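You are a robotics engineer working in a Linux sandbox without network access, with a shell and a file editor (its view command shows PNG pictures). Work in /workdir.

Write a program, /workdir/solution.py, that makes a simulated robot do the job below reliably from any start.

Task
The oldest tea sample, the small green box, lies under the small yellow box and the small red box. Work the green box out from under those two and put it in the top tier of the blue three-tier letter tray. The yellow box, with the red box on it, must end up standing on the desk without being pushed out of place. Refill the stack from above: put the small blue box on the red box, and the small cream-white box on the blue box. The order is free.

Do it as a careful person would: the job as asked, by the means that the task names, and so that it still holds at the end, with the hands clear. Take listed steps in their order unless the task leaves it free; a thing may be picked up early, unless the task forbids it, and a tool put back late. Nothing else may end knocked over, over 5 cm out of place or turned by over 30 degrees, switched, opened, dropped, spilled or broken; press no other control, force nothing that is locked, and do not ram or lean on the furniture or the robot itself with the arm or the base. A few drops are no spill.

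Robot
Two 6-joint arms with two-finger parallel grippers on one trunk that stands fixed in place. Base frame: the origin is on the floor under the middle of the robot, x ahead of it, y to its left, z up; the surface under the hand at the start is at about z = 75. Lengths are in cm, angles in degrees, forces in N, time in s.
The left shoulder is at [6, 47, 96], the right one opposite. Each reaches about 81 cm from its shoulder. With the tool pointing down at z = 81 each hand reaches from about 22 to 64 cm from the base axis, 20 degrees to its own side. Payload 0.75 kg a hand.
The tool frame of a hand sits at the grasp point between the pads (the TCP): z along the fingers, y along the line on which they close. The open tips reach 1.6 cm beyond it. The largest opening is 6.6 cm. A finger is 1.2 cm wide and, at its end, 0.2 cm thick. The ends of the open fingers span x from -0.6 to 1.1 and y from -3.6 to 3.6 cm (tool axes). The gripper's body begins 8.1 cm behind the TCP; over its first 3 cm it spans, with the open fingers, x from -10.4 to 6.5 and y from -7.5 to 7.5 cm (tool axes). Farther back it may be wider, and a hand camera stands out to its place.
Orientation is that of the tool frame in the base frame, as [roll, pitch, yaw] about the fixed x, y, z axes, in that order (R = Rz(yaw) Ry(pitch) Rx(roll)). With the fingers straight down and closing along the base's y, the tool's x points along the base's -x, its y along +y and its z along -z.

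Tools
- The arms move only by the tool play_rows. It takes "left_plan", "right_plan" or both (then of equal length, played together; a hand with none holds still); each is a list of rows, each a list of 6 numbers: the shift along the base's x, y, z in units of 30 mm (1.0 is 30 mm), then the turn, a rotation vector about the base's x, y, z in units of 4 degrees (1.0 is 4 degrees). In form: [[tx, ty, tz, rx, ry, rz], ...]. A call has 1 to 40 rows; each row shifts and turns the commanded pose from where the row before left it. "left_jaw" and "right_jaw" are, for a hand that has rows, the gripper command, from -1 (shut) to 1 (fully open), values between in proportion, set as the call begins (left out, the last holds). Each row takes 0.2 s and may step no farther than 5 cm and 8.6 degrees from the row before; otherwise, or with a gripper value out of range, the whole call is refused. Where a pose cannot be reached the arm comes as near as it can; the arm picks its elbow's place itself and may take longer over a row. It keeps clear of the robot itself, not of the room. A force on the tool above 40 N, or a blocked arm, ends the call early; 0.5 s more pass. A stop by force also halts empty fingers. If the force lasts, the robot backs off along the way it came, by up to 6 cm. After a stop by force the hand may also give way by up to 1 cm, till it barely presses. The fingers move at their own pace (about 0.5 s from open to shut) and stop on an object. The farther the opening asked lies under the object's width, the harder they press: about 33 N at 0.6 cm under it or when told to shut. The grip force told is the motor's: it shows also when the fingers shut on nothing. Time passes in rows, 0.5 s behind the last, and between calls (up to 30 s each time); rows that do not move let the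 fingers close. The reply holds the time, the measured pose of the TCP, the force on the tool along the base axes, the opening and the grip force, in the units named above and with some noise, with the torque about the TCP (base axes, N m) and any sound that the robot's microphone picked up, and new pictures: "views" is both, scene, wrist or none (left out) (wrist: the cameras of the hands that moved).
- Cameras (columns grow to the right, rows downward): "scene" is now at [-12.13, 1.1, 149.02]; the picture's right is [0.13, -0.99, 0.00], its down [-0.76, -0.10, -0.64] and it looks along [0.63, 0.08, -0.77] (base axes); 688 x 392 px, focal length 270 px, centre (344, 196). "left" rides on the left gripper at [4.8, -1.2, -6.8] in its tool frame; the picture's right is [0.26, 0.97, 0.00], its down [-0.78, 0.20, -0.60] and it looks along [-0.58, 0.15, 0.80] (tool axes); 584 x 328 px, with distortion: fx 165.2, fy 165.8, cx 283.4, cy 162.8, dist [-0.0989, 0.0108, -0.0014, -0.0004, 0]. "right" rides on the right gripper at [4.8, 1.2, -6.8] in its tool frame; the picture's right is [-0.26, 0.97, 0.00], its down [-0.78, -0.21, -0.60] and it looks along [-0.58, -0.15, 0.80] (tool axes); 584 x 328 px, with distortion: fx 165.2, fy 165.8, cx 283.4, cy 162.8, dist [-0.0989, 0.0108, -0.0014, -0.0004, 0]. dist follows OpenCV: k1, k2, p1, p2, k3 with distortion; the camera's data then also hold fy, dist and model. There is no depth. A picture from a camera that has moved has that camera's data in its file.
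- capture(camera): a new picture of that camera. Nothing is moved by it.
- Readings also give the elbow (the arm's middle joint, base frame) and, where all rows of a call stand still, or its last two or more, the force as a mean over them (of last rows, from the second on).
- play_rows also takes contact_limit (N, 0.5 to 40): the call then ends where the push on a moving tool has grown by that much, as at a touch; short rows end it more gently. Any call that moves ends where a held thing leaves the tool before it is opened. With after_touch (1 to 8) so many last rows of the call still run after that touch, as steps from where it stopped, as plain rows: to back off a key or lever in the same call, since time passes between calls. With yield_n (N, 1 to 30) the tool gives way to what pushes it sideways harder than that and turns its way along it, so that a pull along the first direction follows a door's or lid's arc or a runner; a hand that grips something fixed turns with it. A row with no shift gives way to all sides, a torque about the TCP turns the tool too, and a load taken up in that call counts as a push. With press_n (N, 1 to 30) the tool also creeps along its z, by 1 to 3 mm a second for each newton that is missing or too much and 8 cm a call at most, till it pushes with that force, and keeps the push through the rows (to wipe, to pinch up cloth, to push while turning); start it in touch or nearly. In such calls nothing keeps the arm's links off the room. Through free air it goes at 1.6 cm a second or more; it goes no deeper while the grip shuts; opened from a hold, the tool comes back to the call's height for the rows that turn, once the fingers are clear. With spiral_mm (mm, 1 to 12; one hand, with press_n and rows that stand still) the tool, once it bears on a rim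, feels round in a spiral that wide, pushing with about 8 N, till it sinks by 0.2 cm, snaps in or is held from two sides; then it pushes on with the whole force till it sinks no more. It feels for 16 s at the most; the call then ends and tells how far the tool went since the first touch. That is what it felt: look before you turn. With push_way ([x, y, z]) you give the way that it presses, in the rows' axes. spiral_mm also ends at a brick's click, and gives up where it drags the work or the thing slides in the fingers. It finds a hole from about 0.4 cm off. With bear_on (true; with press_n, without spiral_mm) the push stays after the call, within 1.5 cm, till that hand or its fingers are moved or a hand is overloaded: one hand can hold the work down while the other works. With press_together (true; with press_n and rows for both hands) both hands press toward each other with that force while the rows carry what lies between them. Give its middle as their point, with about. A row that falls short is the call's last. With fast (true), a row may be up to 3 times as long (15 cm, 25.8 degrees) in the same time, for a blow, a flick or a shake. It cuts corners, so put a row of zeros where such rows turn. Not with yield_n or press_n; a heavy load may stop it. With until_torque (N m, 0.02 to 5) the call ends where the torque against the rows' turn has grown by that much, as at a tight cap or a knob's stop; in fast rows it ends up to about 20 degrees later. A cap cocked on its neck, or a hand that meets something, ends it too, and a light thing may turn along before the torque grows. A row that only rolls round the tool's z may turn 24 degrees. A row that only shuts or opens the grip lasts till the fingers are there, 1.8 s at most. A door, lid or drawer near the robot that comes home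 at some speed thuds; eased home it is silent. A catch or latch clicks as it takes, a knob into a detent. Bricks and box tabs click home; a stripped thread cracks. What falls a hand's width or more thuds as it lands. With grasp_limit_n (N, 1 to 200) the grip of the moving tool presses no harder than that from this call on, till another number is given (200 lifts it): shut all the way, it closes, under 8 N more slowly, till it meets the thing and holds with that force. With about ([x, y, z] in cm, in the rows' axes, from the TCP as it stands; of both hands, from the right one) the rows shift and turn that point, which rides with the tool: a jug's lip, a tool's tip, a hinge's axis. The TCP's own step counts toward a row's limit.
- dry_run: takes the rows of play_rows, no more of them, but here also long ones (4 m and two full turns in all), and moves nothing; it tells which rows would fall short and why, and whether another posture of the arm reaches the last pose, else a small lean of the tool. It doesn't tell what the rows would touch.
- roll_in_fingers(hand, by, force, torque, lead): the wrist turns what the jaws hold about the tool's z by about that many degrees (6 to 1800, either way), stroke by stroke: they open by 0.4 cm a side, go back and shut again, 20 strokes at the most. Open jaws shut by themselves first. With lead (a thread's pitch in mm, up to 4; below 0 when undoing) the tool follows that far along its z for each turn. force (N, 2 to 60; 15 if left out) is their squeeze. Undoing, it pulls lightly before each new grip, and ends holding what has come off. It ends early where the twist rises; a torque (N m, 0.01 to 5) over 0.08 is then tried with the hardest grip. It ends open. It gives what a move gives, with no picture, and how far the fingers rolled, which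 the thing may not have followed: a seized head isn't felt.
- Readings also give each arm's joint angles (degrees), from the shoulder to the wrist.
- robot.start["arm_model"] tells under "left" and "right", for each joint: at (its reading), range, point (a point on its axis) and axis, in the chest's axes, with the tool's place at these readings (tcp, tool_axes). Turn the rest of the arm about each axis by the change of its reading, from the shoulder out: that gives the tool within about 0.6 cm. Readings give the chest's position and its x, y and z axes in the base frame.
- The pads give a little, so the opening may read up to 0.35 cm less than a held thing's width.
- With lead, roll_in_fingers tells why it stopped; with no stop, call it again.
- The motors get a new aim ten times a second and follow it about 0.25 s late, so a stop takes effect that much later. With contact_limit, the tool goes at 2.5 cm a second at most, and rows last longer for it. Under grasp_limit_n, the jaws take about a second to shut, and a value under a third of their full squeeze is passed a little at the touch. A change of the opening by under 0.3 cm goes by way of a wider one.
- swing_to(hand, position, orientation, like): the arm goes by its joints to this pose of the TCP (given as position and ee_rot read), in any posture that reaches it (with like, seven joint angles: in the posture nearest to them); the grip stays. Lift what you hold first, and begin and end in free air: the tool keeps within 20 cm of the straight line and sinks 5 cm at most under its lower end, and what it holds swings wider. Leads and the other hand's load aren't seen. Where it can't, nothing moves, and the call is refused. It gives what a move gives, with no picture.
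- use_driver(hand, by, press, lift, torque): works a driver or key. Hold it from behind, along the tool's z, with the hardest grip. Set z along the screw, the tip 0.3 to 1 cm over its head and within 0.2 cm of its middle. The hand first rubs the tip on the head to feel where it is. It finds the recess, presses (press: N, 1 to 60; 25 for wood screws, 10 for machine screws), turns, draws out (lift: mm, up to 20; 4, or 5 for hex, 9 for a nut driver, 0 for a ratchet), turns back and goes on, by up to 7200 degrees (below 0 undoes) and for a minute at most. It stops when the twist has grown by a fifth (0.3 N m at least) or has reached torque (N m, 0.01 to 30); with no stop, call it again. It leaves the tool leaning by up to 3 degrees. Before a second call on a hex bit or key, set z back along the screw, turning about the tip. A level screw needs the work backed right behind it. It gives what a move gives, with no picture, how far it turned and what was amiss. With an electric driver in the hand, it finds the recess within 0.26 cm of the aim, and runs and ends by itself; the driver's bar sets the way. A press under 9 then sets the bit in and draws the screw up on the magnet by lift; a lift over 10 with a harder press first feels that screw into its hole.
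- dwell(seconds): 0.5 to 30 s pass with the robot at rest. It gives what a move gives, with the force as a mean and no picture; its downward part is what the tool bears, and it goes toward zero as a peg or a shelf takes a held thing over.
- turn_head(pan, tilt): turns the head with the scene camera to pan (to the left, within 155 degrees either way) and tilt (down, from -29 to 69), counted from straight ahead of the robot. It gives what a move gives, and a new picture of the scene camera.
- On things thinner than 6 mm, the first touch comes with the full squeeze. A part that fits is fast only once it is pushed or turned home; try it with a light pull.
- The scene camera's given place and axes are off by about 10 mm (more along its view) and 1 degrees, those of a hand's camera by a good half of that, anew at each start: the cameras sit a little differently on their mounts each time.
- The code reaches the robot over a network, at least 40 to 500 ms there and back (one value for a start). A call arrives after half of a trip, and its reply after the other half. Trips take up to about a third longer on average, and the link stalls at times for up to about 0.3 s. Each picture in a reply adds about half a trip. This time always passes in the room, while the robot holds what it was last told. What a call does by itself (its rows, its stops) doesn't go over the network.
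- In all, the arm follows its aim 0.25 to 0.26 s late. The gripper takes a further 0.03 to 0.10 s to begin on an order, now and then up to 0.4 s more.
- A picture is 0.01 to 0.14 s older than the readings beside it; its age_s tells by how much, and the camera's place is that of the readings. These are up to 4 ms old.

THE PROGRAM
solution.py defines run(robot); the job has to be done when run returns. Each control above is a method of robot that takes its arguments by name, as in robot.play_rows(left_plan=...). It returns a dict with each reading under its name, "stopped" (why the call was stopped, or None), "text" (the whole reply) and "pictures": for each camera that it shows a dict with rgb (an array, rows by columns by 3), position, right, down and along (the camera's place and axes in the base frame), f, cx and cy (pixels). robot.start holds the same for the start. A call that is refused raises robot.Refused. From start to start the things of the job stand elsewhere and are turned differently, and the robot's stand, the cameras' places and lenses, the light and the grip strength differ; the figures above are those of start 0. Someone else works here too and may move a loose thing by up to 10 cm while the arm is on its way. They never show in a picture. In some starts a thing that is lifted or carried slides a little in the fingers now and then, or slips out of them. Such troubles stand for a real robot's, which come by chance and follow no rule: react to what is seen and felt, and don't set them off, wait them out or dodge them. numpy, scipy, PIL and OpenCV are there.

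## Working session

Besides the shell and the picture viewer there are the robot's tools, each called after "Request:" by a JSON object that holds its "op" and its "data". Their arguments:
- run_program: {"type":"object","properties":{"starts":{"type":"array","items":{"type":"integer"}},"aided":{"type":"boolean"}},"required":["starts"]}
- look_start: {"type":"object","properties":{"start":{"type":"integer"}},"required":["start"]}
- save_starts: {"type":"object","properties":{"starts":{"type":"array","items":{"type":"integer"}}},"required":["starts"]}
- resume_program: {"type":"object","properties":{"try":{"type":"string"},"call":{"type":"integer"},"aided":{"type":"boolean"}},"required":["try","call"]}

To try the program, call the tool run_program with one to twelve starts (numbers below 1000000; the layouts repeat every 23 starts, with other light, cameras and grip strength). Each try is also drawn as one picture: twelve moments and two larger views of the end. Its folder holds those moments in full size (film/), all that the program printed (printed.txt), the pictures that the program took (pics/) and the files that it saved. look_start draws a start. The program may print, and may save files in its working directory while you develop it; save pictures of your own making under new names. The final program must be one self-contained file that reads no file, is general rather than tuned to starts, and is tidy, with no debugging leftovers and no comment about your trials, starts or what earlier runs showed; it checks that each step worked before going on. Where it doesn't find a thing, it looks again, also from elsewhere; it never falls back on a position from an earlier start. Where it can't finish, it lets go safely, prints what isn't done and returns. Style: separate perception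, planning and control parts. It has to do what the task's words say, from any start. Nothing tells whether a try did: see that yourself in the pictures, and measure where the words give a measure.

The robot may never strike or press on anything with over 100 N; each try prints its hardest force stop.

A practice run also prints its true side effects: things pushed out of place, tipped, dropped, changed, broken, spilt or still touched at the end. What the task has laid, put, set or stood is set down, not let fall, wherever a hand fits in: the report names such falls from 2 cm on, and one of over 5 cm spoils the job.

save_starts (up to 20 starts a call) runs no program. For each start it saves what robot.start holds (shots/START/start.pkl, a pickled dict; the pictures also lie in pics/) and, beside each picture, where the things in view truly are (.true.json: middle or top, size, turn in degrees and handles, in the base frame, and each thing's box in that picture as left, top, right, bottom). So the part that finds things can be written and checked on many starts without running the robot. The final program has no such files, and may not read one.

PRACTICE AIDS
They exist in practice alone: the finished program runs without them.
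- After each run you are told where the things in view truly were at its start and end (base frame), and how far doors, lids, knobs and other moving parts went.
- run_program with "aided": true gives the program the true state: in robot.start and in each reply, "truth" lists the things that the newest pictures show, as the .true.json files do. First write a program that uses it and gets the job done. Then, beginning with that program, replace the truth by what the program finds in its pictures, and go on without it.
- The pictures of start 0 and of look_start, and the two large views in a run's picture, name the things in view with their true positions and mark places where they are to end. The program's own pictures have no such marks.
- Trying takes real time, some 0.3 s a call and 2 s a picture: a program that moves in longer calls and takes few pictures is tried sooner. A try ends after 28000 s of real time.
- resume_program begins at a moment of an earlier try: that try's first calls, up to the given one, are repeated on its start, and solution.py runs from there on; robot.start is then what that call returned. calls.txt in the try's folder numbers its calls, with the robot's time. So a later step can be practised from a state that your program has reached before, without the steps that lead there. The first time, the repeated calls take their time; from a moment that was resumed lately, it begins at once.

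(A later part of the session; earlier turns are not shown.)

```bash
cd /workdir && ls && wc -l src/* && cat src/e_task.py
```

```text
K.npy
K2.npy
build.sh
colours.py
dev_tail.py
devhead.py
ed.py
feas.py
fing.py
fing0.py
fing1.py
fric.py
fric2.py
fric3.py
geo0.py
lib.py
meanf.py
ov.py
pics
pl.py
runs
shape.py
sheet.py
shots
show.py
shows.py
solution.py
src
src_v1
src_v2
src_v3
start0
t_all.py
t_find.py
t_flip.py
t_map.py
t_obs.py
t_path.py
t_pl.py
t_plan.py
t_re.py
t_seq.py
t_shove.py
t_way.py
t_way2.py
tr.py
truecam.py
truthw.py
view
vis0.py
  255 src/a_geometry.py
  520 src/b_perception.py
  275 src/c_planning.py
  192 src/d_control.py
  444 src/e_task.py
 1686 total


# ======================================================================================
# The job
# ======================================================================================

# What each box is to stand on in the end, in the order of work; None is the stack's place on the desk.
BASES = {"green": "tray", "yellow": None, "red": "yellow", "blue": "red", "white": "blue"}
PARKED = {"left": tool((32, 31, 107), 0, 0), "right": tool((30, -33, 107), 0, 0)}
LOOKOUTS = [("right", tool((34, -9, 101), 0, -5)), ("right", tool((36, -16, 99), 50, 15)),
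            ("right", tool((25, 3, 99), 0, 45)), ("right", tool((50, -7, 108), 25, 45)),
            ("left", tool((34, 8, 103), -40, 15))]
HOLD = Grasp(0, -10, -1.8, 1.7, 0)      # of the yellow box, from above, astride the red one
PULL = Grasp(0, 50, 2.5, 1.7, 4)        # of the green box, from the front
EASE = np.array([2.5, 0, 1.8])          # how far the upper boxes are eased off the green one
# The green box's way out from under them, first along the desk and then up: shift and yaw.
WAY_OUT = [level((0, 0, 0.35), 0), level((0, 3, 0.35), 4), level((0, 7.8, 0.35), 14)]
WAY_UP = [level((-0.3, 8.3, 4.8), 17), level((-5, 8.3, 8.3), 17)]
MOST_STEPS, MOST_TROUBLES = 60, 14


class Job:
    def __init__(self, robot):
        self.robot = robot
        self.arms = self.holder, self.puller = [Arm(robot, side) for side in HANDS]
        self.holder.partner, self.puller.partner = self.puller, self.holder
        self.world = World()
        for pile in (("green", "yellow", "red"), ("blue",), ("white",)):
            self.world.add_pile(pile, frame((0, 0, DESK + BOX[2])), (1.0, 5.0))
        self.world.add(letter_tray(frame((0, 0, DESK))))
        self.world.lost = set(self.world.things)
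        self.home = None        # the pose of the stack's lowest box
        self.done = {"red"}     # boxes that were seen to stand where they belong
        self.checked = False    # whether all was looked over since the last box was set down
        self.failed_grasps = {colour: [] for colour in BASES}

    # ---- looking

    def look(self, arm, *sought):
        """Updates the hand, its load and the world from the hand's camera; returns what was seen."""
        arm.snap()
        if arm.load:
            arm.view.mask_hand(arm.mount, arm.opening)
            arm.load = refit_load(arm.view, arm.mount, arm.load)
        arm.view.mask_hand(arm.mount, arm.opening, arm.load)
        seen, motion, doubt = self.world.observe(arm.view, arm.camera(), arm.partner.parts(), sought)
        arm.correct(motion, doubt)
        return set(seen)

    def overlook(self, *sought):
        """Updates the world from the head's camera; returns what was seen."""
        view = View(self.robot.turn_head(pan=0, tilt=52)["pictures"]["scene"])
        camera = Guess(view.stated, spread(1.0, 1.0), view.stated[:3, 3])
        return set(self.world.observe(view, camera, self.holder.parts() + self.puller.parts(), sought)[0])

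    def sight(self, arm, colour):
        """Looks at a box that must be where it is believed to be."""
        if colour not in self.look(arm):
            self.world.lost.update(self.world.group_of(colour))
            raise Trouble(f"the {colour} box is not seen where it was")

    def looks_at(self, arm, colours, pose, nearest):
        """Looks at these things from one vantage behind the pose after another, yielding what is seen."""
        def merit(hand):
            return min(arm.view.extent(hand @ arm.mount, self.world[colour], [PLATE] + self.world.placed(colour))
                       for colour in colours) ** 0.5

        arm.view.mask_hand(arm.mount, arm.opening, arm.load)
        for vantage in plan_vantages(arm, pose, nearest, arm.points(), self.obstacles(arm),
                                     lambda hand: min(merit(hand), 6)):
            self.travel(arm, vantage)
            yield self.look(arm)

    def calibrate(self, arm):
        """Finds the camera's true place on the hand; against another background if need be."""
        mount = calibrate(arm.view, arm.mount, arm.opening)
        if mount is None:
            arm.move(stepped(arm.pose, [1, 2 * np.sign(arm.pose[1, 3]), 0, 0, 0, 15]), tries=1)
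            arm.snap()
            raise Trouble(f"the {arm.side} camera does not show its fingertips clearly")
        arm.mount, arm.calibrated = mount, True

    def search(self, colours):
        """Looks for these things with the head's camera, and then closer with the hands'."""
        world, unsure, sought = self.world, set(colours), self.world.lost.intersection(colours)
        for arm in self.arms:
            if not arm.load:
                self.park(arm)
        far_off = {colour for colour in unsure - sought if world.under(colour) == "tray"} | {"tray"}
        unseen = unsure - self.overlook(*sought)
        for side, lookout in LOOKOUTS:
            arm = self.arms[HANDS.index(side)]
            if arm.load or not unseen | (unsure - far_off):
                continue
            if not arm.partner.load:
                self.park(arm.partner)
            if clearance([lookout], HAND_POINTS, self.obstacles(arm))[0] > 2:
                self.travel(arm, lookout)
                seen = self.look(arm, *(sought & unsure))
                unseen, unsure = unseen - seen, unsure - seen
        if unseen:
            world.lost |= unseen
            for colour in sorted(unseen) if self.home is not None else ():
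                world.add(world.remove(colour))
            raise Trouble("not found: " + ", ".join(sorted(unseen)))
        world.regroup()
        if self.home is None:
            self.home = level(world["green"].place, wrap(heading(world["green"].pose), 180))
            world.fixed.append(CLUTTER.moved(frame(self.home[:3, 3])))
        self.done -= {colour for colour in world.things if colour in BASES and not self.stands_right(colour, 2)}

    def stands_right(self, colour, leniency=1):
        """Whether the box, as last seen, stands where it belongs."""
        base = BASES[colour]
        if self.world.under(colour) != base or base == "tray":
            return self.world.under(colour) == base
        off = inverse(self.world[base].pose if base else self.home) @ self.world[colour].pose
        return np.linalg.norm(off[:2, 3]) < 1.5 * leniency and abs(wrap(heading(off), 180)) < (30 if base else 15)

    def check(self):
        self.search(self.world.things)
        self.checked = True

    # ---- moving

    def obstacles(self, arm):
        return [DESKTOP] + self.world.obstacles() + arm.partner.parts()

    def travel(self, arm, goal):
        """Takes the hand to about that pose, round or over what is in the way."""
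        for _ in range(3):
            stopped = arm.play(arm.route(arm.pose, goal, arm.points(), self.obstacles(arm), 3.0))
            if arm.miss(goal)[0] < (2 if stopped else 4):
                return
        raise Trouble(f"the {arm.side} arm did not get through")

    def park(self, arm):
        if arm.miss(PARKED[arm.side])[0] > 4:
            self.travel(arm, PARKED[arm.side])

    def withdraw(self, arm):
        """Opens the hand and lifts it from around whatever stands between its fingers."""
        if arm.opening < OPEN - 0.2:
            arm.set_jaw(OPEN)
        for _ in range(3):
            arm.move(offset(arm.pose, 0.3, 0, 3.5), pace=1.0, tries=1)

    def line_up(self, arm, colour, grasp, entry):
        """Comes in towards a grasp, looking as it goes, and ends in line with the box."""
        for distance in (entry + 5.5, entry + 2.3, entry, entry, entry):
            arm.move(grasp.pose(self.world[colour], distance), within=0.12 if distance == entry else 0.6)
            self.sight(arm, colour)
            off = inverse(grasp.pose(self.world[colour], distance)) @ arm.pose
            if distance == entry and abs(off[1, 3]) < 0.12 and np.linalg.norm(rotvec(off[:3, :3])) < 2:
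                return

    def take(self, arm, colour, grasp):
        """Lines up with the box, slides the fingers down both its sides, and shuts them."""
        world = self.world
        pile = [colour] + world.above(colour)
        entry = grasp.entry((2 * len(pile) - 1) * BOX[2])
        self.line_up(arm, colour, grasp, entry)
        box = world[colour]
        if arm.feel_to(grasp.pose(box)):
            arm.set_jaw(0)
        if not arm.gripping:
            arm.set_jaw(OPEN)
            arm.move(grasp.pose(box, entry + 3), pace=1.0, tries=2)
            world[world.group_of(colour)[0]].doubt = (1.0, 8.0)
            raise Trouble(f"the fingers did not get round the {colour} box")
        # The fingers have centred and squared the box; its depth and pitch are as they were.
        grip = inverse(arm.pose) @ box.pose @ level((0, 0, 0), grasp.flip)
        pitch = rotvec(grip[:3, :3] @ grasp.grip()[:3, :3].T)[1]
        grip = frame(grip[:3, 3] * (1, 0, 1), rot([0, pitch, 0]) @ grasp.grip()[:3, :3])
        into_hand = grip @ inverse(box.pose @ level((0, 0, 0), grasp.flip))
        arm.load = [world.remove(member).moved(into_hand) for member in pile]
        arm.load[0] = arm.held.at(grip)
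        self.done.discard(colour)

    def release(self, arm, pose, doubt):
        """Counts the hand's load as standing on its own again, at about that pose."""
        self.world.add_pile([box.colour for box in arm.load], pose, doubt)
        arm.load, self.checked = [], False

    def lower(self, arm, rest, height):
        """Lowers the held box till it stands at the pose, on a face that high, and lets go of it."""
        above, target = arm.pose, arm.holding_at(rest)
        if not (arm.feel_to(shifted(target, UP), within=0.2) and arm.touch_down(target)):
            arm.move(above, pace=1.0, tries=2)
            raise Trouble(f"the {arm.held.colour} box did not touch down where it should")
        arm.relax()
        self.release(arm, level((*rest[:2, 3], height + BOX[2]), heading(rest)), (0.5, 3.0))
        arm.set_jaw(OPEN)

    def inspect(self, arm, colour):
        """Makes sure that a box which was just set down stands where it belongs."""
        base = BASES[colour]
        wanted = {colour, *self.world.above(colour)} | ({base} - {None, "tray"})
        for seen in self.looks_at(arm, wanted, arm.pose, 4):
            if wanted <= seen and self.stands_right(colour):
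                self.world.regroup()
                self.done.add(colour)
                return
        self.world.lost |= {colour, *self.world.above(colour)}
        raise Trouble(f"the {colour} box is not seen where it was set down")

    def lose_load(self, arm):
        """Notes that the hand's load has fallen, most likely straight down."""
        pose, colours = arm.pose @ arm.held.pose, [box.colour for box in arm.load]
        self.release(arm, level((*pose[:2, 3], DESK + BOX[2]), heading(pose)), (1.5, 10.0))
        self.world.lost.update(colours)
        other = arm.partner
        if other.load and (other.pose @ other.held.pose)[2, 3] < DESK + BOX[2] + 1:
            self.lose_load(other)

    # ---- the steps

    def face_front(self, colour):
        """A box looks the same from both ends: takes the end towards the robot as its back."""
        box = self.world[colour]
        self.world.things[colour] = box.at(level(box.place, wrap(heading(box.pose), 180)))
        return self.world[colour]

    def ease(self):
        """Takes the yellow box, with the red one on it, and holds it just clear of what it stood on."""
        world, holder, puller = self.world, self.holder, self.puller
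        yellow, green = self.face_front("yellow"), self.face_front("green")
        on_green = world.under("yellow") == "green"
        if on_green:
            hands = green.pose @ np.array(WAY_OUT + WAY_UP) @ inverse(PULL.grip())
            lane = np.vstack([apply(hand, HAND_POINTS) for hand in hands])
            for colour in ("blue", "white"):
                if world[colour].distance(lane).min() < 1.2:
                    return self.shove(colour, None, lane)
            self.travel(puller, PULL.pose(green, 12) @ frame((0, 0, -6)))
        else:
            self.park(puller)
        self.travel(holder, HOLD.pose(yellow, HOLD.entry(3 * BOX[2]) + 5.5))
        self.take(holder, "yellow", HOLD)
        stood = holder.pose @ holder.held.pose
        if on_green and np.linalg.norm(stood[:2, 3] - self.home[:2, 3]) < 1.5:
            self.home = level((*stood[:2, 3], DESK + BOX[2]), heading(stood))
        holder.move(shifted(holder.pose, EASE * UP), pace=0.5, within=0.25, tries=2)

    def pull(self):
        """Slides the green box out sideways from under the held ones, and lifts it."""
        holder, puller = self.holder, self.puller
        aloft = self.home @ frame(2 * BOX[2] * UP + EASE)
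        for _ in range(3):
            holder.move(holder.holding_at(aloft), pace=0.7, within=0.2)
            holder.relax()
            self.look(holder)
            if holder.miss(holder.holding_at(aloft))[0] < 0.6:
                break
        start = PULL.pose(self.face_front("green"), 10)
        if puller.miss(start)[0] > 10:
            self.travel(puller, start @ frame((0, 0, -6)))
        puller.move(start, tries=1)
        self.take(puller, "green", PULL)
        stood = puller.pose @ puller.held.pose
        out = (inverse(self.home) @ stood)[1, 3]
        origin = stood if out < 1.5 else self.home
        last = stood
        for station in [station for station in WAY_OUT if station[1, 3] > out - 1.5] + WAY_UP:
            puller.move(puller.holding_at(origin @ station), pace=0.7, within=0.3)
            if puller.miss(puller.holding_at(origin @ station))[0] > 1.2:
                puller.move(puller.holding_at(last), pace=0.7)
                self.release(puller, last, (1.0, 5.0))
                raise Trouble("the green box does not come free")
            if station[2, 3] < 1:
                last = origin @ station @ frame(-station[2, 3] * UP)

    def restore(self):
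        """Sets the yellow box, with the red one on it, down where the stack stood."""
        holder = self.holder
        self.look(holder)
        hover = holder.holding_at(shifted(self.home, 3 * UP))
        if holder.miss(hover)[0] > 6:
            self.travel(holder, hover)
        holder.move(hover, pace=0.7, tries=2)
        self.lower(holder, self.home, DESK)
        self.withdraw(holder)
        self.inspect(holder, "yellow")

    def shove(self, colour, goal, lane=()):
        """Slides a box over the desk with the fingertips on its top."""
        world = self.world
        plan = plan_shove(self.arms, world, colour, goal, lane)
        if plan is None:
            world.lost.add(colour)
            raise Trouble(f"there is no way to get at the {colour} box")
        arm, hand, shift = plan
        hand = inverse(world[colour].pose) @ hand
        self.park(arm.partner)
        self.travel(arm, shifted(world[colour].pose @ hand, 7 * UP))
        arm.set_jaw(SHOVING_GAP)
        for height in (7, 2):
            arm.move(shifted(world[colour].pose @ hand, height * UP))
            self.sight(arm, colour)
        arm.move(world[colour].pose @ hand, pace=0.5, tries=1)
        start = arm.pose
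        arm.slide(shift, 3)
        went = difference(start, arm.pose)[:3] * (1, 1, 0)
        world.things[colour] = tea_box(colour, shifted(world[colour].pose, went), (1.5, 10.0))
        arm.move(shifted(arm.pose, 7 * UP), tries=1)
        arm.set_jaw(OPEN)
        self.sight(arm, colour)

    def goal_of(self, colour):
        return in_tray() if BASES[colour] == "tray" else on_box(BASES[colour])

    def aside(self, colour):
        return on_desk(self.world, colour, [tea_box("yellow", self.home)])

    def transfer(self, colour, goal):
        """Takes a box to the goal. One that is awkward to take is first moved to a better place."""
        world, failed = self.world, self.failed_grasps[colour]
        cost, arm, grasp = plan_grasp(self.arms, world, colour, goal, failed)
        if cost > 5:
            aside = self.aside(colour)
            detour = plan_grasp(self.arms, world, colour, aside, failed)
            if detour[0] < cost - 3:
                (cost, arm, grasp), goal = detour, aside
        if arm is None:
            return self.shove(colour, goal)
        self.park(arm.partner)
        failed.append(grasp.pose(world[colour]))
        self.travel(arm, grasp.pose(world[colour], grasp.entry() + 5.5))
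        self.take(arm, colour, grasp)
        failed.pop()
        arm.move(shifted(arm.pose, 4 * UP), pace=1.0, tries=1)
        self.put(arm, goal)

    def put(self, arm, goal):
        """Carries the held box to the goal, lines it up there by sight, and sets it down."""
        world, colour = self.world, arm.held.colour

        def plan():
            cost, index = plan_set_down(arm, arm.held.pose, goal, world, colour)
            if cost > TOO_DEAR + 5:
                raise Trouble(f"the {arm.side} hand can't set the {colour} box down there")
            return goal.origin(world) @ goal.poses[index], arm.holding_at(goal.origin(world) @ goal.hovers[index])

        if not arm.partner.load:
            self.park(arm.partner)
        for nearest in {"tray": (13, 5), None: ()}.get(goal.base, (5,)):
            if not any(goal.base in seen for seen in self.looks_at(arm, [goal.base], plan()[1], nearest)):
                world.lost.update(world.group_of(goal.base))
                raise Trouble(f"the place for the {colour} box is not seen where it was")
        if goal.base is None:
            self.travel(arm, plan()[1])
        for _ in range(3):
            arm.move(plan()[1], within=0.4, tries=2)
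            self.look(arm)
            rest, hover = plan()
            if arm.miss(hover)[0] < 1.5:
                break
        self.lower(arm, rest, world[goal.base].levels[1] if goal.base else DESK)
        arm.move(hover, pace=1.0, tries=2)
        if goal.base == BASES[colour]:
            self.inspect(arm, colour)

    def deliver(self, arm):
        """Puts the held box in its own place; failing that, on the desk, to be taken anew."""
        colour = arm.held.colour
        try:
            if BASES[colour] in self.world.lost or BASES[colour] not in self.done | {"tray"}:
                raise Trouble(f"the place for the {colour} box is not ready")
            self.put(arm, self.goal_of(colour))
        except Slipped:
            raise
        except Trouble:
            if not arm.load:
                raise
            self.put(arm, self.aside(colour))

    # ---- the order of work

    def next_step(self):
        """What is to be done next, going by what is known now; None when all is done."""
        world, holder, puller = self.world, self.holder, self.puller
        for arm in self.arms:
            if not arm.calibrated:
                return partial(self.calibrate, arm)
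            if not arm.load and arm.opening < OPEN - 0.2:
                return partial(self.withdraw, arm)
        if holder.load and holder.held.colour == "yellow":
            if "green" in world.lost:
                return partial(self.search, ["green"])
            in_the_way = not puller.load and clearance([self.home], BOX_POINTS, [world["green"]])[0] < 0.5
            return self.pull if in_the_way else self.restore
        for arm in self.arms:
            if arm.load:
                return partial(self.deliver, arm)
        if world.lost:
            return partial(self.search, world.things if self.home is None else world.lost)
        for colour in BASES:
            if colour not in self.done:
                pile = [colour] + world.above(colour)
                if "yellow" in pile and set(world.above("yellow")) <= {"red"}:
                    return self.ease
                if len(pile) > 1:
                    return partial(self.transfer, pile[-1], self.aside(pile[-1]))
                return partial(self.transfer, colour, self.goal_of(colour))
        return None if self.checked else self.check

    def attempt(self, step):
        """Takes one step; returns whether it went well."""
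        try:
            step()
            return True
        except Trouble as trouble:
            print(trouble)
            if isinstance(trouble, Slipped):
                self.lose_load(trouble.arm)
            return False

    def let_go(self, arm):
        """Sets the hand's load down on whatever is below it, and opens the hand."""
        if arm.load:
            pose = arm.pose @ arm.held.pose
            place = self.home if arm.held.colour == "yellow" else pose
            below = level((*place[:2, 3], DESK + BOX[2]), heading(pose))
            arm.move(arm.holding_at(shifted(below, (pose[2, 3] - below[2, 3]) * UP)), pace=0.7)
            arm.feel_to(arm.holding_at(below))
            arm.relax()
            self.release(arm, arm.pose @ arm.held.pose, (1.0, 5.0))
            self.withdraw(arm)

    def work(self):
        troubles = 0
        for _ in range(MOST_STEPS):
            if troubles >= MOST_TROUBLES or (step := self.next_step()) is None:
                break
            troubles += not self.attempt(step)
        for action, arm in itertools.product((self.let_go, self.park), self.arms):
            self.attempt(partial(action, arm))
        for colour, base in BASES.items():
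            if colour not in self.done - self.world.lost:
                print(f"Not done: the {colour} box does not stand on the {base or 'desk'}.")


def run(robot):
    Job(robot).work()
```

```bash
cd /workdir && cat src/a_geometry.py src/b_perception.py
```

```text
"""Works the green tea box out from under its stack, files it in the letter tray, refills the stack.

The left hand holds the yellow box, with the red one on it, just clear of the green box while the
right hand slides that out, and then sets the two down where they stood. Every grip and set-down is
lined up with the hand's own camera. Lengths are in cm, angles in degrees, poses are 4 x 4 matrices.
"""
import copy
import itertools
from dataclasses import dataclass
from functools import partial

import cv2
import numpy as np
from scipy.spatial.transform import Rotation

# ======================================================================================
# Geometry
# ======================================================================================

DESK = 75.0
BOX = np.array([3.75, 3.0, 2.25])      # half sizes of a tea box: length, width, height
TIER = np.array([12.0, 15.0, 2.5])     # half sizes of a tier of the tray
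TIER_PITCH = 10.8
TOP_FLOOR = 2 * TIER_PITCH + 0.4       # heights of the top tier's floor and rim over the desk
TOP_RIM = 2 * TIER_PITCH + 2 * TIER[2]
OPEN = 6.6
HANDS = ("left", "right")
UP = np.array([0.0, 0.0, 1.0])

# Sections of a finger in the tool frame: z, x from, x to, inner and outer y beyond half the opening.
FINGER = np.array([[-7.5, -1.7, 2.1, 0.55, 2.55], [-5.6, -1.7, 2.1, 0.55, 2.55],
                   [-5.2, -2.6, 3.1, 0.55, 2.55], [-4.0, -2.5, 3.0, 0.45, 2.4],
                   [-2.0, -1.6, 2.0, 0.3, 1.8], [0.0, -0.9, 1.3, 0.1, 0.9],
                   [1.6, -0.4, 0.9, 0.0, 0.25]])
TIP = 1.6


def unit(vectors):
    return vectors / np.linalg.norm(vectors, axis=-1, keepdims=True)


def rot(vector):
    return Rotation.from_rotvec(vector, degrees=True).as_matrix()


def rotvec(matrix):
    return Rotation.from_matrix(matrix).as_rotvec(degrees=True)


def frame(position=(0, 0, 0), rotation=np.eye(3)):
    pose = np.eye(4)
    pose[:3, :3], pose[:3, 3] = rotation, position
    return pose


def level(position, yaw):
    return frame(position, rot([0, 0, yaw]))


def inverse(pose):
    return frame(-pose[:3, :3].T @ pose[:3, 3], pose[:3, :3].T)


def apply(pose, points):
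    return points @ pose[:3, :3].T + pose[:3, 3]


def twist(step, pivot):
    """The motion that turns by step[3:] about the pivot and then shifts by step[:3]."""
    turn = rot(step[3:])
    return frame(pivot + step[:3] - turn @ pivot, turn)


def difference(start, end):
    """The shift and the rotation vector that lead from one pose to another."""
    return np.r_[end[:3, 3] - start[:3, 3], rotvec(end[:3, :3] @ start[:3, :3].T)]


def stepped(pose, step):
    return twist(np.asarray(step, float), pose[:3, 3]) @ pose


def shifted(pose, shift):
    return frame(pose[:3, 3] + shift, pose[:3, :3])


def between(start, end, pace):
    """Evenly spaced poses that lead from start to end, at most pace cm or twice as many degrees apart."""
    step = difference(start, end)
    count = max(1, int(np.ceil(max(np.linalg.norm(step[:3]), np.linalg.norm(step[3:]) / 2) / pace)))
    return [stepped(start, step * (index + 1) / count) for index in range(count)]


def offset(pose, back, side, up):
    """The pose shifted backwards, to the left and up, as seen along its own heading."""
    return shifted(pose, rot([0, 0, heading(pose)]) @ (-back, side, up))


def heading(pose):
    """The direction in plan that lies square to the pose's y axis: a box's or a hand's yaw."""
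    return np.degrees(np.arctan2(-pose[0, 1], pose[1, 1]))


def wrap(angle, period=360):
    return (angle + period / 2) % period - period / 2


def ramp(value, zero, one):
    return np.clip((value - zero) / (one - zero), 0, 1)


def shell(half, spacing=1.6):
    """Points on the surface of a cuboid."""
    axes = [np.linspace(-h, h, int(np.ceil(2 * h / spacing)) + 1) for h in half]
    points = np.stack(np.meshgrid(*axes), -1).reshape(-1, 3)
    return points[np.isclose(np.abs(points), half).any(1)]


def cuboid_edges(half):
    """For each edge of a cuboid: on which side of the middle it lies, its direction, points on it."""
    for axis, side, other_side in itertools.product(range(3), (-1, 1), (-1, 1)):
        signs, along, end = np.roll([0, side, other_side], axis), np.eye(3)[axis], half[axis] - 0.4
        yield signs, along, signs * half + np.linspace(-end, end, int(np.ceil(4 * end ** 0.7)))[:, None] * along


BOX_POINTS = shell(BOX)
# A tier's edges, as points and directions; on its open side the upper edge is that of its floor.
TIER_EDGES = np.array([(point - (tuple(signs) == (0, 1, 1)) * (TOP_RIM - TOP_FLOOR) * UP, along)
                       for signs, along, points in cuboid_edges(TIER) for point in points])


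class Thing:
    """A rigid thing made of cuboids, each given by its middle and its half sizes."""
    period = 180        # the turn in plan after which it looks the same

    def __init__(self, colour, pose, parts, doubt=(0.0, 0.0)):
        self.colour, self.pose = colour, pose
        self.parts = [(np.array(middle, float), np.array(half, float)) for middle, half in parts]
        self.doubt = doubt      # how well its place and its yaw are known

    @property
    def place(self):
        return self.pose[:3, 3]

    @property
    def levels(self):
        """The heights of its foot and of the face on which something else could stand."""
        middle, half = self.parts[0]
        return self.place[2] + middle[2] + half[2] * np.array([-1, 1])

    def at(self, pose):
        return type(self)(self.colour, pose, self.parts, self.doubt)

    def moved(self, motion):
        return self.at(motion @ self.pose)

    def corners(self):
        signs = np.array(list(itertools.product((-1, 1), repeat=3)))
        return apply(self.pose, np.vstack([middle + signs * half for middle, half in self.parts]))

    def distance(self, points):
        """Signed distance of the points from its surface."""
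        local = apply(inverse(self.pose), points)
        beyond = [np.abs(local - middle) - half for middle, half in self.parts]
        return np.min([np.linalg.norm(np.maximum(b, 0), axis=-1) + np.minimum(b.max(-1), 0)
                       for b in beyond], axis=0)

    def hides(self, eye, points):
        """Which of the points it hides from the eye."""
        back = inverse(self.pose)
        start = apply(back, eye)
        rays = apply(back, points) - start + 1e-9
        hidden = np.zeros(len(points), bool)
        for middle, half in self.parts:
            low, high = (middle - half + 0.08 - start) / rays, (middle + half - 0.08 - start) / rays
            enter, leave = np.minimum(low, high).max(1), np.maximum(low, high).min(1)
            hidden |= (enter < leave) & (enter > 0) & (enter < 1)
        return hidden

    def edges(self, eye):
        """Points on the edges that face the eye, each with its edge's direction and, where the
        edge is part of the outline, the direction that leads out of the outline."""
        found = []
        for middle, half in self.parts:
            seen_from = apply(inverse(self.pose), eye) - middle
            for signs, along, points in cuboid_edges(half):
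                faces = np.count_nonzero(signs * seen_from > half)
                if faces:
                    outward = unit(np.cross(along, signs * half - seen_from))
                    outward *= (faces == 1) * np.sign(outward @ signs)
                    found += [(middle + point, along, outward) for point in points]
        points, along, outward = np.array(found).transpose(1, 0, 2)
        turn = self.pose[:3, :3].T
        return apply(self.pose, points), along @ turn, outward @ turn


def tier_parts(height):
    """The floor and the three walls of a tier of the tray; it is open towards its own y."""
    parts = []
    for axis, side in ((2, -1), (0, -1), (0, 1), (1, -1)):
        middle, half = (height + TIER[2]) * UP, TIER.copy()
        middle[axis] += side * (TIER[axis] - 0.2)
        half[axis] = 0.2
        parts.append((middle, half))
    return parts


class Tray(Thing):
    """The letter tray: to a hand it is a block with a rim, to a camera three tiers."""
    period = 360

    def edges(self, eye):
        eye, found = apply(inverse(self.pose), eye), []
        for height in TIER_PITCH * np.arange(3):
            points, along = TIER_EDGES[:, 0] + (height + TIER[2]) * UP, TIER_EDGES[:, 1]
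            across = unit(np.cross(along, points - eye))
            tier = Thing(self.colour, np.eye(4), tier_parts(height))
            sides = [tier.hides(eye, eye + 9 * (points + 0.7 * side * across - eye)) for side in (-1, 1)]
            found.append((points, along, across * np.subtract(*sides, dtype=float)[:, None]))
        points, along, outward = (np.concatenate(column) for column in zip(*found))
        turn = self.pose[:3, :3].T
        return apply(self.pose, points), along @ turn, outward @ turn


def letter_tray(pose, doubt=(1.5, 3.0)):
    block = (TOP_FLOOR / 2 * UP, (*TIER[:2], TOP_FLOOR / 2))
    return Tray("tray", pose, [block] + tier_parts(2 * TIER_PITCH)[1:], doubt)


def tea_box(colour, pose, doubt=(1.0, 5.0)):
    return Thing(colour, pose, [((0, 0, 0), BOX)], doubt)


def cuboid(pose, half):
    return Thing("dark", pose, [((0, 0, 0), half)])


DESKTOP = cuboid(frame((50, 0, DESK - 5)), (100, 100, 5))
# The plate on which the robot's own arms are mounted.
PLATE = cuboid(frame((-2.5, 0, 80.0)), (20, 48, 3.3))
# The space to the left of the stack where the desk's other things lie, relative to the stack's foot.
CLUTTER = cuboid(frame((14, 34.3, 4.0)), (15.5, 20, 6.2))
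# A hand behind its fingers, in the tool frame: rail, motor, the two camera housings, wrist.
HOUSINGS = [cuboid(frame(middle, rot([0, lean, 0])), half) for middle, half, lean in (
    ((0.25, 0, -8.7), (1.95, 7.5, 1.2), 0), ((-0.65, 0, -11.45), (2.85, 2.5, 1.55), 0),
    ((5.1, 0, -8.0), (0.8, 2.2, 0.8), -36), ((-8.3, 0, -11.3), (2.1, 2.2, 1.3), 25),
    ((0, 0, -17.5), (2.6, 2.6, 4.5), 0))]


def hand_parts(pose, opening):
    """A hand as cuboids, for the other hand to keep clear of and for cameras not to look through."""
    fingers = [cuboid(frame(((x0 + x1) / 2, side * (opening / 2 + y1 / 2), (z + upper[0]) / 2)),
                      ((x1 - x0) / 2, y1 / 2, (upper[0] - z) / 2))
               for (z, x0, x1, _, y1), upper in itertools.pairwise(FINGER[[0, 2, 4, 5, 6]]) for side in (-1, 1)]
    return [part.moved(pose) for part in fingers + HOUSINGS]


# ======================================================================================
# Perception
# ======================================================================================

# Corners of a fingertip's outline as the hand's camera sees it: x, y beyond half the opening, z.
TIP_OUTLINE = np.array([[1.54, 1.29, -1.5], [0.9, 0.0, 1.6], [-0.12, 0.0, 1.6], [-1.1, 0.21, -1.5]])
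# The part of the desk that is searched for things: from, to.
SEARCHED = np.array([[19.0, -30.0], [75.0, 35.0]])


def sample(image, pixels):
    """The image's values at the pixels (an array of at least two dimensions plus u, v)."""
    flat = pixels.reshape(len(pixels), -1, 2).astype(np.float32)
    values = cv2.remap(image, flat[..., 0], flat[..., 1], cv2.INTER_LINEAR)
    return values.reshape(pixels.shape[:-1] + image.shape[2:])


def colour_maps(image):
    """For each colour of the job, how well each pixel fits it (0 to 1)."""
    hue, sat, value = cv2.split(cv2.cvtColor(image / 255, cv2.COLOR_RGB2HSV))

    def band(low, high, soft):
        return ramp(np.abs(wrap(hue - (low + high) / 2)) - (high - low) / 2, soft, -soft)

    wooden = (hue > 30) & (hue < 50) & (sat > 0.35) & (sat < 0.7) & (value > 0.3)
    wood = np.median(sat[wooden]) if wooden.any() else 0.55
    lit = ramp(value, 0.06, 0.12)
    maps = {"red": band(-22, 16, 4) * ramp(sat, 0.14, 0.28) * lit,
            "green": band(60, 165, 5) * ramp(sat, 0.15, 0.28) * lit,
            "yellow": band(35, 60, 3) * ramp(sat, wood + 0.08, wood + 0.2) * lit,
            "blue": band(185, 220, 3) * ramp(sat, 0.12, 0.28) * lit,
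            "tray": band(220, 250, 3) * ramp(sat, 0.22, 0.38) * lit,
            "white": ramp(sat, 0.8 * wood, 0.55 * wood) * ramp(value, 0.25, 0.42),
            "dark": ramp(value * (1 + 2 * sat * band(15, 65, 5)), 0.6, 0.42)
            * ramp(value * sat, 0.16, 0.1)}
    maps["grey"] = ramp(sat, 0.7 * wood, 0.45 * wood) * ramp(value, 0.15, 0.3)
    maps["shade"] = ramp(value, 0.36, 0.24)
    maps["glare"] = ramp(value, 0.75, 0.85) * ramp(sat, 0.3, 0.2)
    return {name: fit.astype(np.float32) for name, fit in maps.items()}


class Fingertips:
    """The outline of a hand's two fingertips, in the tool frame."""
    colour = "dark"

    def __init__(self, opening, pose=np.eye(4)):
        self.opening, self.pose = opening, pose

    def at(self, pose):
        return Fingertips(self.opening, pose)

    def hides(self, eye, points):
        return np.zeros(len(points), bool)

    def edges(self, eye):
        found = []
        for side, (start, end) in itertools.product((-1, 1), itertools.pairwise(TIP_OUTLINE)):
            start, end, middle = ((point + (0, self.opening / 2, 0)) * (1, side, 1)
                                  for point in (start, end, np.array([0.3, 0.5, 0.0])))
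            along = (end - start) / np.linalg.norm(end - start)
            outward = np.cross(along, start - eye)
            outward *= np.sign(outward @ (start - middle)) / np.linalg.norm(outward)
            found += [(point, along, outward) for point in np.linspace(start, end, 12)[1:-1]]
        return tuple(np.array(found).transpose(1, 0, 2))


class PlateFront(Thing):
    """The front edges of the robot's own plate: a landmark that every camera can see."""

    def edges(self, eye):
        points, along, outward = super().edges(eye)
        front = (points[:, 0] > self.place[0]) & (np.abs(along[:, 1]) > 0.9)
        return points[front], along[front], outward[front]


class View:
    """One picture, with its lens and what is derived from its pixels."""

    def __init__(self, picture):
        self.image = cv2.GaussianBlur(picture["rgb"].astype(np.float32), (0, 0), 0.6)
        self.size = np.array(self.image.shape[1::-1])
        self.focal = np.array([picture["f"], picture.get("fy", picture["f"])])
        self.centre = np.array([picture["cx"], picture["cy"]])
        self.dist = np.array(picture.get("dist", np.zeros(5)), float)
        axes = np.array([picture["right"], picture["down"], picture["along"]]).T
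        self.stated = frame(picture["position"], Rotation.from_matrix(axes).as_matrix())
        self.pure = colour_maps(self.image)
        # Labels, glare and deep shade take a box's colour away, so grey counts by half.
        self.colours = {name: fit if name in ("white", "dark") else np.maximum(fit, self.pure["grey"] / 2)
                        for name, fit in self.pure.items()}
        self.gradient = [cv2.Sobel(self.image, cv2.CV_32F, *order) / 8 for order in ((1, 0), (0, 1))]
        self.free_depth = np.full(self.image.shape[:2], 1e3, np.float32)
< truncated lines 350-496 >
...== colour
                blurred = cv2.GaussianBlur(self.view.colours[colour], (0, 0), reach / 2)
                inner, outer = (sample(np.dstack([blurred, known]),
                                       self.project_many(states, points[own] + sign * offsets[own]))
                                for sign in (-1, 1))
                contrast = (inner[..., 0] - outer[..., 0]) * inner[..., 1] * outer[..., 1]
                scores += contrast.sum(1) / len(points)
            elite = np.argsort(-scores)[:count // 16]
            mean, best = states[elite].mean(0), scores[elite[0]]
            cover = 1.3 * np.cov(states[elite].T) + 0.08 * cover
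        return mean, best

    def pair(self, state, reach):
        """Pairs each edge point with the likeliest edge across it in the picture."""
        camera, points, along, outward, colours = self.edges(state)
        if len(points) < 8:
            return None
        view = self.view
        pixels = view.project(camera, points)
        tangents = view.project(camera, points + 0.02 * along) - pixels
        lengths = np.linalg.norm(tangents, axis=1)
        tangents /= lengths[:, None] + 1e-9
        normals = tangents[:, ::-1] * (1, -1)
        flip = ((view.project(camera, points + 0.02 * outward) - pixels) * normals).sum(1) < 0
        normals[flip] *= -1
        offsets = np.arange(-8, 8.01, 0.25)
        line = pixels[:, None] + offsets[:, None] * normals[:, None]
        across = sum(sample(view.gradient[axis], line + side * tangents[:, None]) * normals[:, None, [axis]]
                     for axis in (0, 1) for side in (-1, 0, 1))
        strength = np.linalg.norm(across, axis=-1) / 3
        peaks = (strength >= np.roll(strength, 1, 1)) & (strength >= np.roll(strength, -1, 1))
        outline = outward.any(1)
        inner, outer = np.zeros((2,) + strength.shape)
        for colour in set(colours):
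            own = colours == colour
            inner[own], outer[own] = (sample(view.colours[colour], line[own] + side * normals[own, None])
                                      for side in (-2, 2))
        fits = np.where(outline[:, None], (0.15 + 0.85 * inner) * (1 - 0.6 * outer), 0.4)
        merit = peaks * fits * strength / (strength + 12)
        chosen = np.arange(len(points)), (merit * np.exp(-0.5 * (offsets / reach) ** 2)).argmax(1)
        density = np.minimum(1, lengths / 0.02 / 3)
        match = Match(points, line[chosen], normals, merit[chosen] * density, self.group, state)

        def beside(name, side):
            return sample(view.pure[name], (pixels + 2.5 * side * normals)[:, None])[:, 0] > 0.5

        slack = np.maximum(1.3, 0.12 * view.focal[0] / apply(inverse(camera), points)[:, 2])
        sharp = (np.abs(offsets[chosen[1]]) <= slack) & (strength[chosen] > 5)
        good = sharp & (inner[chosen] > 0.3)
        lengths = density * outline
        match.seen = lengths @ good
        shaded = min(lengths @ (sharp & ~good & beside("shade", -1)), 0.6 * match.seen)
        dazzled = min(lengths @ (~good & beside("glare", -1) & beside("glare", 1)), 0.6 * match.seen)
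        match.support = (match.seen + shaded) / max(lengths.sum() - dazzled, 1)
        for colour in sorted(set(colours)):
            own = lengths * (colours == colour)
            if own.sum() > 8 and max(own @ good, own @ beside(colour, -1)) < 0.2 * own.sum():
                match.missing += (colour,)
        return match

    def track(self, state=None):
        """The group's match in the picture, or None where too little of it is in view."""
        if state is None:
            state, _ = self.search()
        for reach in (4.0, 3.0, 2.2, 1.6, 1.3, 1.2):
            match = self.pair(state, reach)
            if match is None:
                return None
            state = adjust(self.view, self.camera, [match], state, reach / 2.5)[0]
        return self.pair(state, 1.2)


def adjust(view, camera, matches, state, tolerance=0.6):
    """Robust least squares for the camera's error and that of each matched group.

    Returns these errors, in units of their sigmas, and their covariance."""
    def misses(match, state):
        relative = inverse(match.group.motion(state[6:])) @ camera.motion(state[:6]) @ camera.pose
        return ((view.project(relative, match.points) - match.pixels) * match.normals).sum(1)

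    state = state.copy()
    for _ in range(4):
        normal, slope = np.eye(len(state)), state.copy()
        for index, match in enumerate(matches):
            own = np.r_[0:6, 6 + 6 * index:12 + 6 * index]
            miss = misses(match, state[own])
            jacobian = np.array([misses(match, state[own] + 1e-4 * step) - miss
                                 for step in np.eye(12)]).T / 1e-4
            weights = 2 * match.weights / (1 + (miss / (1.5 * tolerance)) ** 2)
            normal[np.ix_(own, own)] += jacobian.T @ (jacobian * weights[:, None])
            slope[own] += jacobian.T @ (weights * miss)
        state -= np.linalg.solve(normal, slope)
    return state, np.linalg.inv(normal)


def fuse(view, camera, matches):
    """Settles all matches of a picture together; returns the camera's error and its doubt."""
    matches = list(matches)
    state = np.zeros(6 + 6 * len(matches))
    for tolerance in (30, 5, 1.5, 0.6):
        state, cover = adjust(view, camera, matches, state, tolerance)
    sigmas = np.sqrt(np.diag(cover)).reshape(-1, 6)
    for match, own, sigma in zip(matches, state[6:].reshape(-1, 6), sigmas[1:]):
        match.state, match.doubt = np.r_[state[:6], own], sigma * match.group.sigma
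    return camera.motion(state[:6]), sigmas[0] * camera.sigma


def best_match(matches, bias=1.2):
    """The best of the good matches; a later one has to be clearly better than the first."""
    matches = [match for match in matches if match and match.good]
    return max(matches, key=lambda match: match.merit * (bias if match is matches[0] else 1), default=None)


def calibrate(view, mount, opening):
    """The camera's true place on its hand, from where the fingertips show; None if they don't."""
    camera = Guess(mount, spread(0.45, 0.55), mount[:3, 3])
    tracker = Tracker(view, camera, [Fingertips(opening)], Guess(np.eye(4), np.zeros(6), np.zeros(3)))
    best = max(filter(None, (tracker.track() for _ in range(4))), key=lambda match: match.seen, default=None)
    return camera.motion(best.state[:6]) @ mount if best and best.support > 0.8 else None


def likely_places(view, camera, things, support):
    """Where on the support the picture shows patches of the things' colours, of about their size."""
    height = support.levels[1]
    grid = np.stack(np.meshgrid(*(np.arange(*span, 0.5) for span in SEARCHED.T), [height]), -1)[:, :, 0]
    towards = camera[:3, 3] - np.r_[SEARCHED.mean(0), height]
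    foot = np.r_[things[0].place[:2], things[0].levels[0]]
    score = 1.0
    for thing in things:
        eye = thing.place + towards
        points = thing.edges(eye)[0]
        points = points[~np.any([other.hides(eye, points) for other in things], axis=0)]
        local = apply(inverse(camera), grid + points.mean(0) - foot)
        fit = sample(view.pure[thing.colour], view.pixels(local)) * (local[..., 2] > 1)
        size = 2 * thing.parts[0][1][:2].min()
        score = score * np.maximum(cv2.GaussianBlur(fit, (0, 0), size / 2)
                                   - 0.7 * cv2.GaussianBlur(fit, (0, 0), size * 1.5), 0)
    score *= support.distance(grid - 0.1 * UP) < 0
    peaks = (score == cv2.dilate(score, np.ones((7, 7)))) & (score > 0.04 ** len(things))
    return grid[peaks][np.argsort(-score[peaks])[:5]]


def locate(view, camera, things, supports, blockers):
    """Searches the tops of the supports for a group of things; returns the best match, or None."""
    first = things[0]
    foot = level((*first.place[:2], first.levels[0]), heading(first.pose))
    places = [place for support in supports for place in likely_places(view, camera.pose, things, support)]
    matches = []
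    for place, yaw in itertools.product(places, range(0, first.period, 45)):
        guess = Guess(level(place, yaw) @ inverse(foot), planar(1 + first.parts[0][1][:2].min() / 4, 15), place)
        moved = [thing.moved(guess.pose) for thing in things]
        matches.append(Tracker(view, camera, moved, guess, blockers).track())
    return best_match(matches, bias=1)


def refit_load(view, mount, boxes):
    """The boxes in a hand, given in the tool frame, as the picture shows them: they may have slid."""
    camera = Guess(mount, spread(0.03, 0.15), mount[:3, 3])
    match = None
    for slack, state in ((1, np.zeros(12)), (1, None), (3, None), (3, None)):
        slide = Guess(np.eye(4), np.array([0.5 * slack, 0.1, 0.5 * slack, 1, 5 * slack, 1]), 0.5 * UP)
        match = best_match([match, Tracker(view, camera, boxes, slide).track(state)], bias=1.1)
        if match and match.support > 0.85:
            break
    return [box.moved(match.motion) for box in boxes] if match else boxes


class World:
    """What is known of the things that stand on the desk, by colour."""

    def __init__(self):
        self.fixed = [PLATE]    # what is in the way but isn't looked for
        self.things = {}
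        self.groups = []        # colours of the things that stand together, from the bottom up
        self.lost = set()       # colours of the things that weren't seen where they are believed to be

    def __getitem__(self, colour):
        return self.things[colour]

    def add(self, thing, on=None):
        self.things[thing.colour] = thing
        if on:
            self.group_of(on).append(thing.colour)
        else:
            self.groups.append([thing.colour])

    def add_pile(self, colours, pose, doubt):
        """Adds boxes that stand squarely on one another, the lowest at that pose."""
        for tier, colour in enumerate(colours):
            self.add(tea_box(colour, shifted(pose, 2 * BOX[2] * tier * UP), doubt), colours[0] if tier else None)

    def remove(self, colour):
        self.group_of(colour).remove(colour)
        self.groups = [group for group in self.groups if group]
        return self.things.pop(colour)

    def having(self, thing):
        """The world as it would be with that thing moved there."""
        world = copy.deepcopy(self)
        world.things[thing.colour] = thing
        return world

    def group_of(self, colour):
        return next(group for group in self.groups if colour in group)

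    def above(self, colour):
        """The colours of the boxes that stand on that one, from the bottom up."""
        group = self.group_of(colour)
        return group[group.index(colour) + 1:]

    def under(self, colour):
        """The colour of the thing that bears a box's middle; None for the desk."""
        foot = self[colour].place - (BOX[2] + 0.2) * UP
        return next((thing.colour for thing in self.placed(colour) if thing.distance(foot) < 0), None)

    def regroup(self):
        """Groups the boxes anew by what they are seen to stand on."""
        found = sorted(self.placed(), key=lambda thing: thing.place[2])
        for thing in found:
            base = self.under(thing.colour)
            self.add(self.remove(thing.colour), None if base == "tray" else base)

    def placed(self, *colours):
        """The things whose place is known, but for those named."""
        return [thing for colour, thing in self.things.items() if colour not in self.lost.union(colours)]

    def obstacles(self, *colours):
        """All that a hand must keep clear of, but for the things named."""
        return self.fixed + [thing for colour, thing in self.things.items() if colour not in colours]

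    def tracks(self, view, camera, group, blockers, slack):
        """Fits of a group about where it is believed to be; that way round comes first."""
        things = [self[colour] for colour in group]
        place = things[0].place
        for turn in range(0, things[0].period, 180):
            guess = Guess(twist(np.r_[0, 0, 0, turn * UP], place), slack * planar(*things[0].doubt), place)
            tracker = Tracker(view, camera, [thing.moved(guess.pose) for thing in things], guess, blockers)
            if len(tracker.edges(np.zeros(12))[1]) >= 12:
                yield tracker.track()
                if slack > 1:
                    yield tracker.track(np.zeros(12))

    def seek(self, view, camera, group, blockers):
        """The fit of a group anywhere on the desk or, failing that, on top of something else."""
        things = [self[colour] for colour in group]
        tops = [thing for thing in self.placed(*group) if not self.above(thing.colour) and "tray" not in group]
        return locate(view, camera, things, [DESKTOP], blockers) or locate(view, camera, things, tops, blockers)

    def observe(self, view, camera, hands=(), sought=()):
        """Updates the things from one picture. The sought ones may be anywhere.

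        Returns the colours seen, the camera's error and the doubt that is left about it."""
        plate = Tracker(view, camera, [PlateFront("dark", PLATE.pose, PLATE.parts)],
                        Guess(np.eye(4), planar(0.2, 0.2), PLATE.place), [*self.placed(), *hands]).track()
        found = {(): plate} if plate and plate.good else {}
        groups = {tuple(group): [PLATE, *self.placed(*group), *hands] for group in self.groups}
        for group, blockers in groups.items():
            if group[0] not in self.lost and (match := best_match(self.tracks(view, camera, group, blockers, 1))):
                found[group] = match
        motion, doubt = fuse(view, camera, found.values())
        # What was seen has told where the camera is, which helps with what was not.
        known = Guess(motion @ camera.pose, np.maximum(doubt, camera.sigma / 3), camera.pivot)
        for group, blockers in groups.items():
            match, wanted = found.get(group), set(group) & set(sought)
            if (wanted or group[0] not in self.lost) and (not match or match.support < 0.8):
                match = best_match([match, *self.tracks(view, known, group, blockers, 2.5)])
            if wanted and (not match or match.support < 0.75):
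                match = best_match([match, self.seek(view, known, group, blockers)], bias=1.5)
            if match:
                found[group] = match
        motion, doubt = fuse(view, camera, found.values())
        for group, match in found.items():
            away = np.linalg.norm(match.group.pivot[:2] - camera.pose[:2, 3]) + camera.pose[2, 3] - DESK
            self.lost -= set(group)
            for colour in group:
                self.things[colour] = self[colour].moved(match.motion)
                self[colour].doubt = (max(*match.doubt[:2], 0.2 + 0.008 * away),
                                      max(match.doubt[5], 1 + 0.03 * away))
        seen = {colour: match for group, match in found.items() for colour in group if colour not in match.missing}
        return seen, motion, doubt
```

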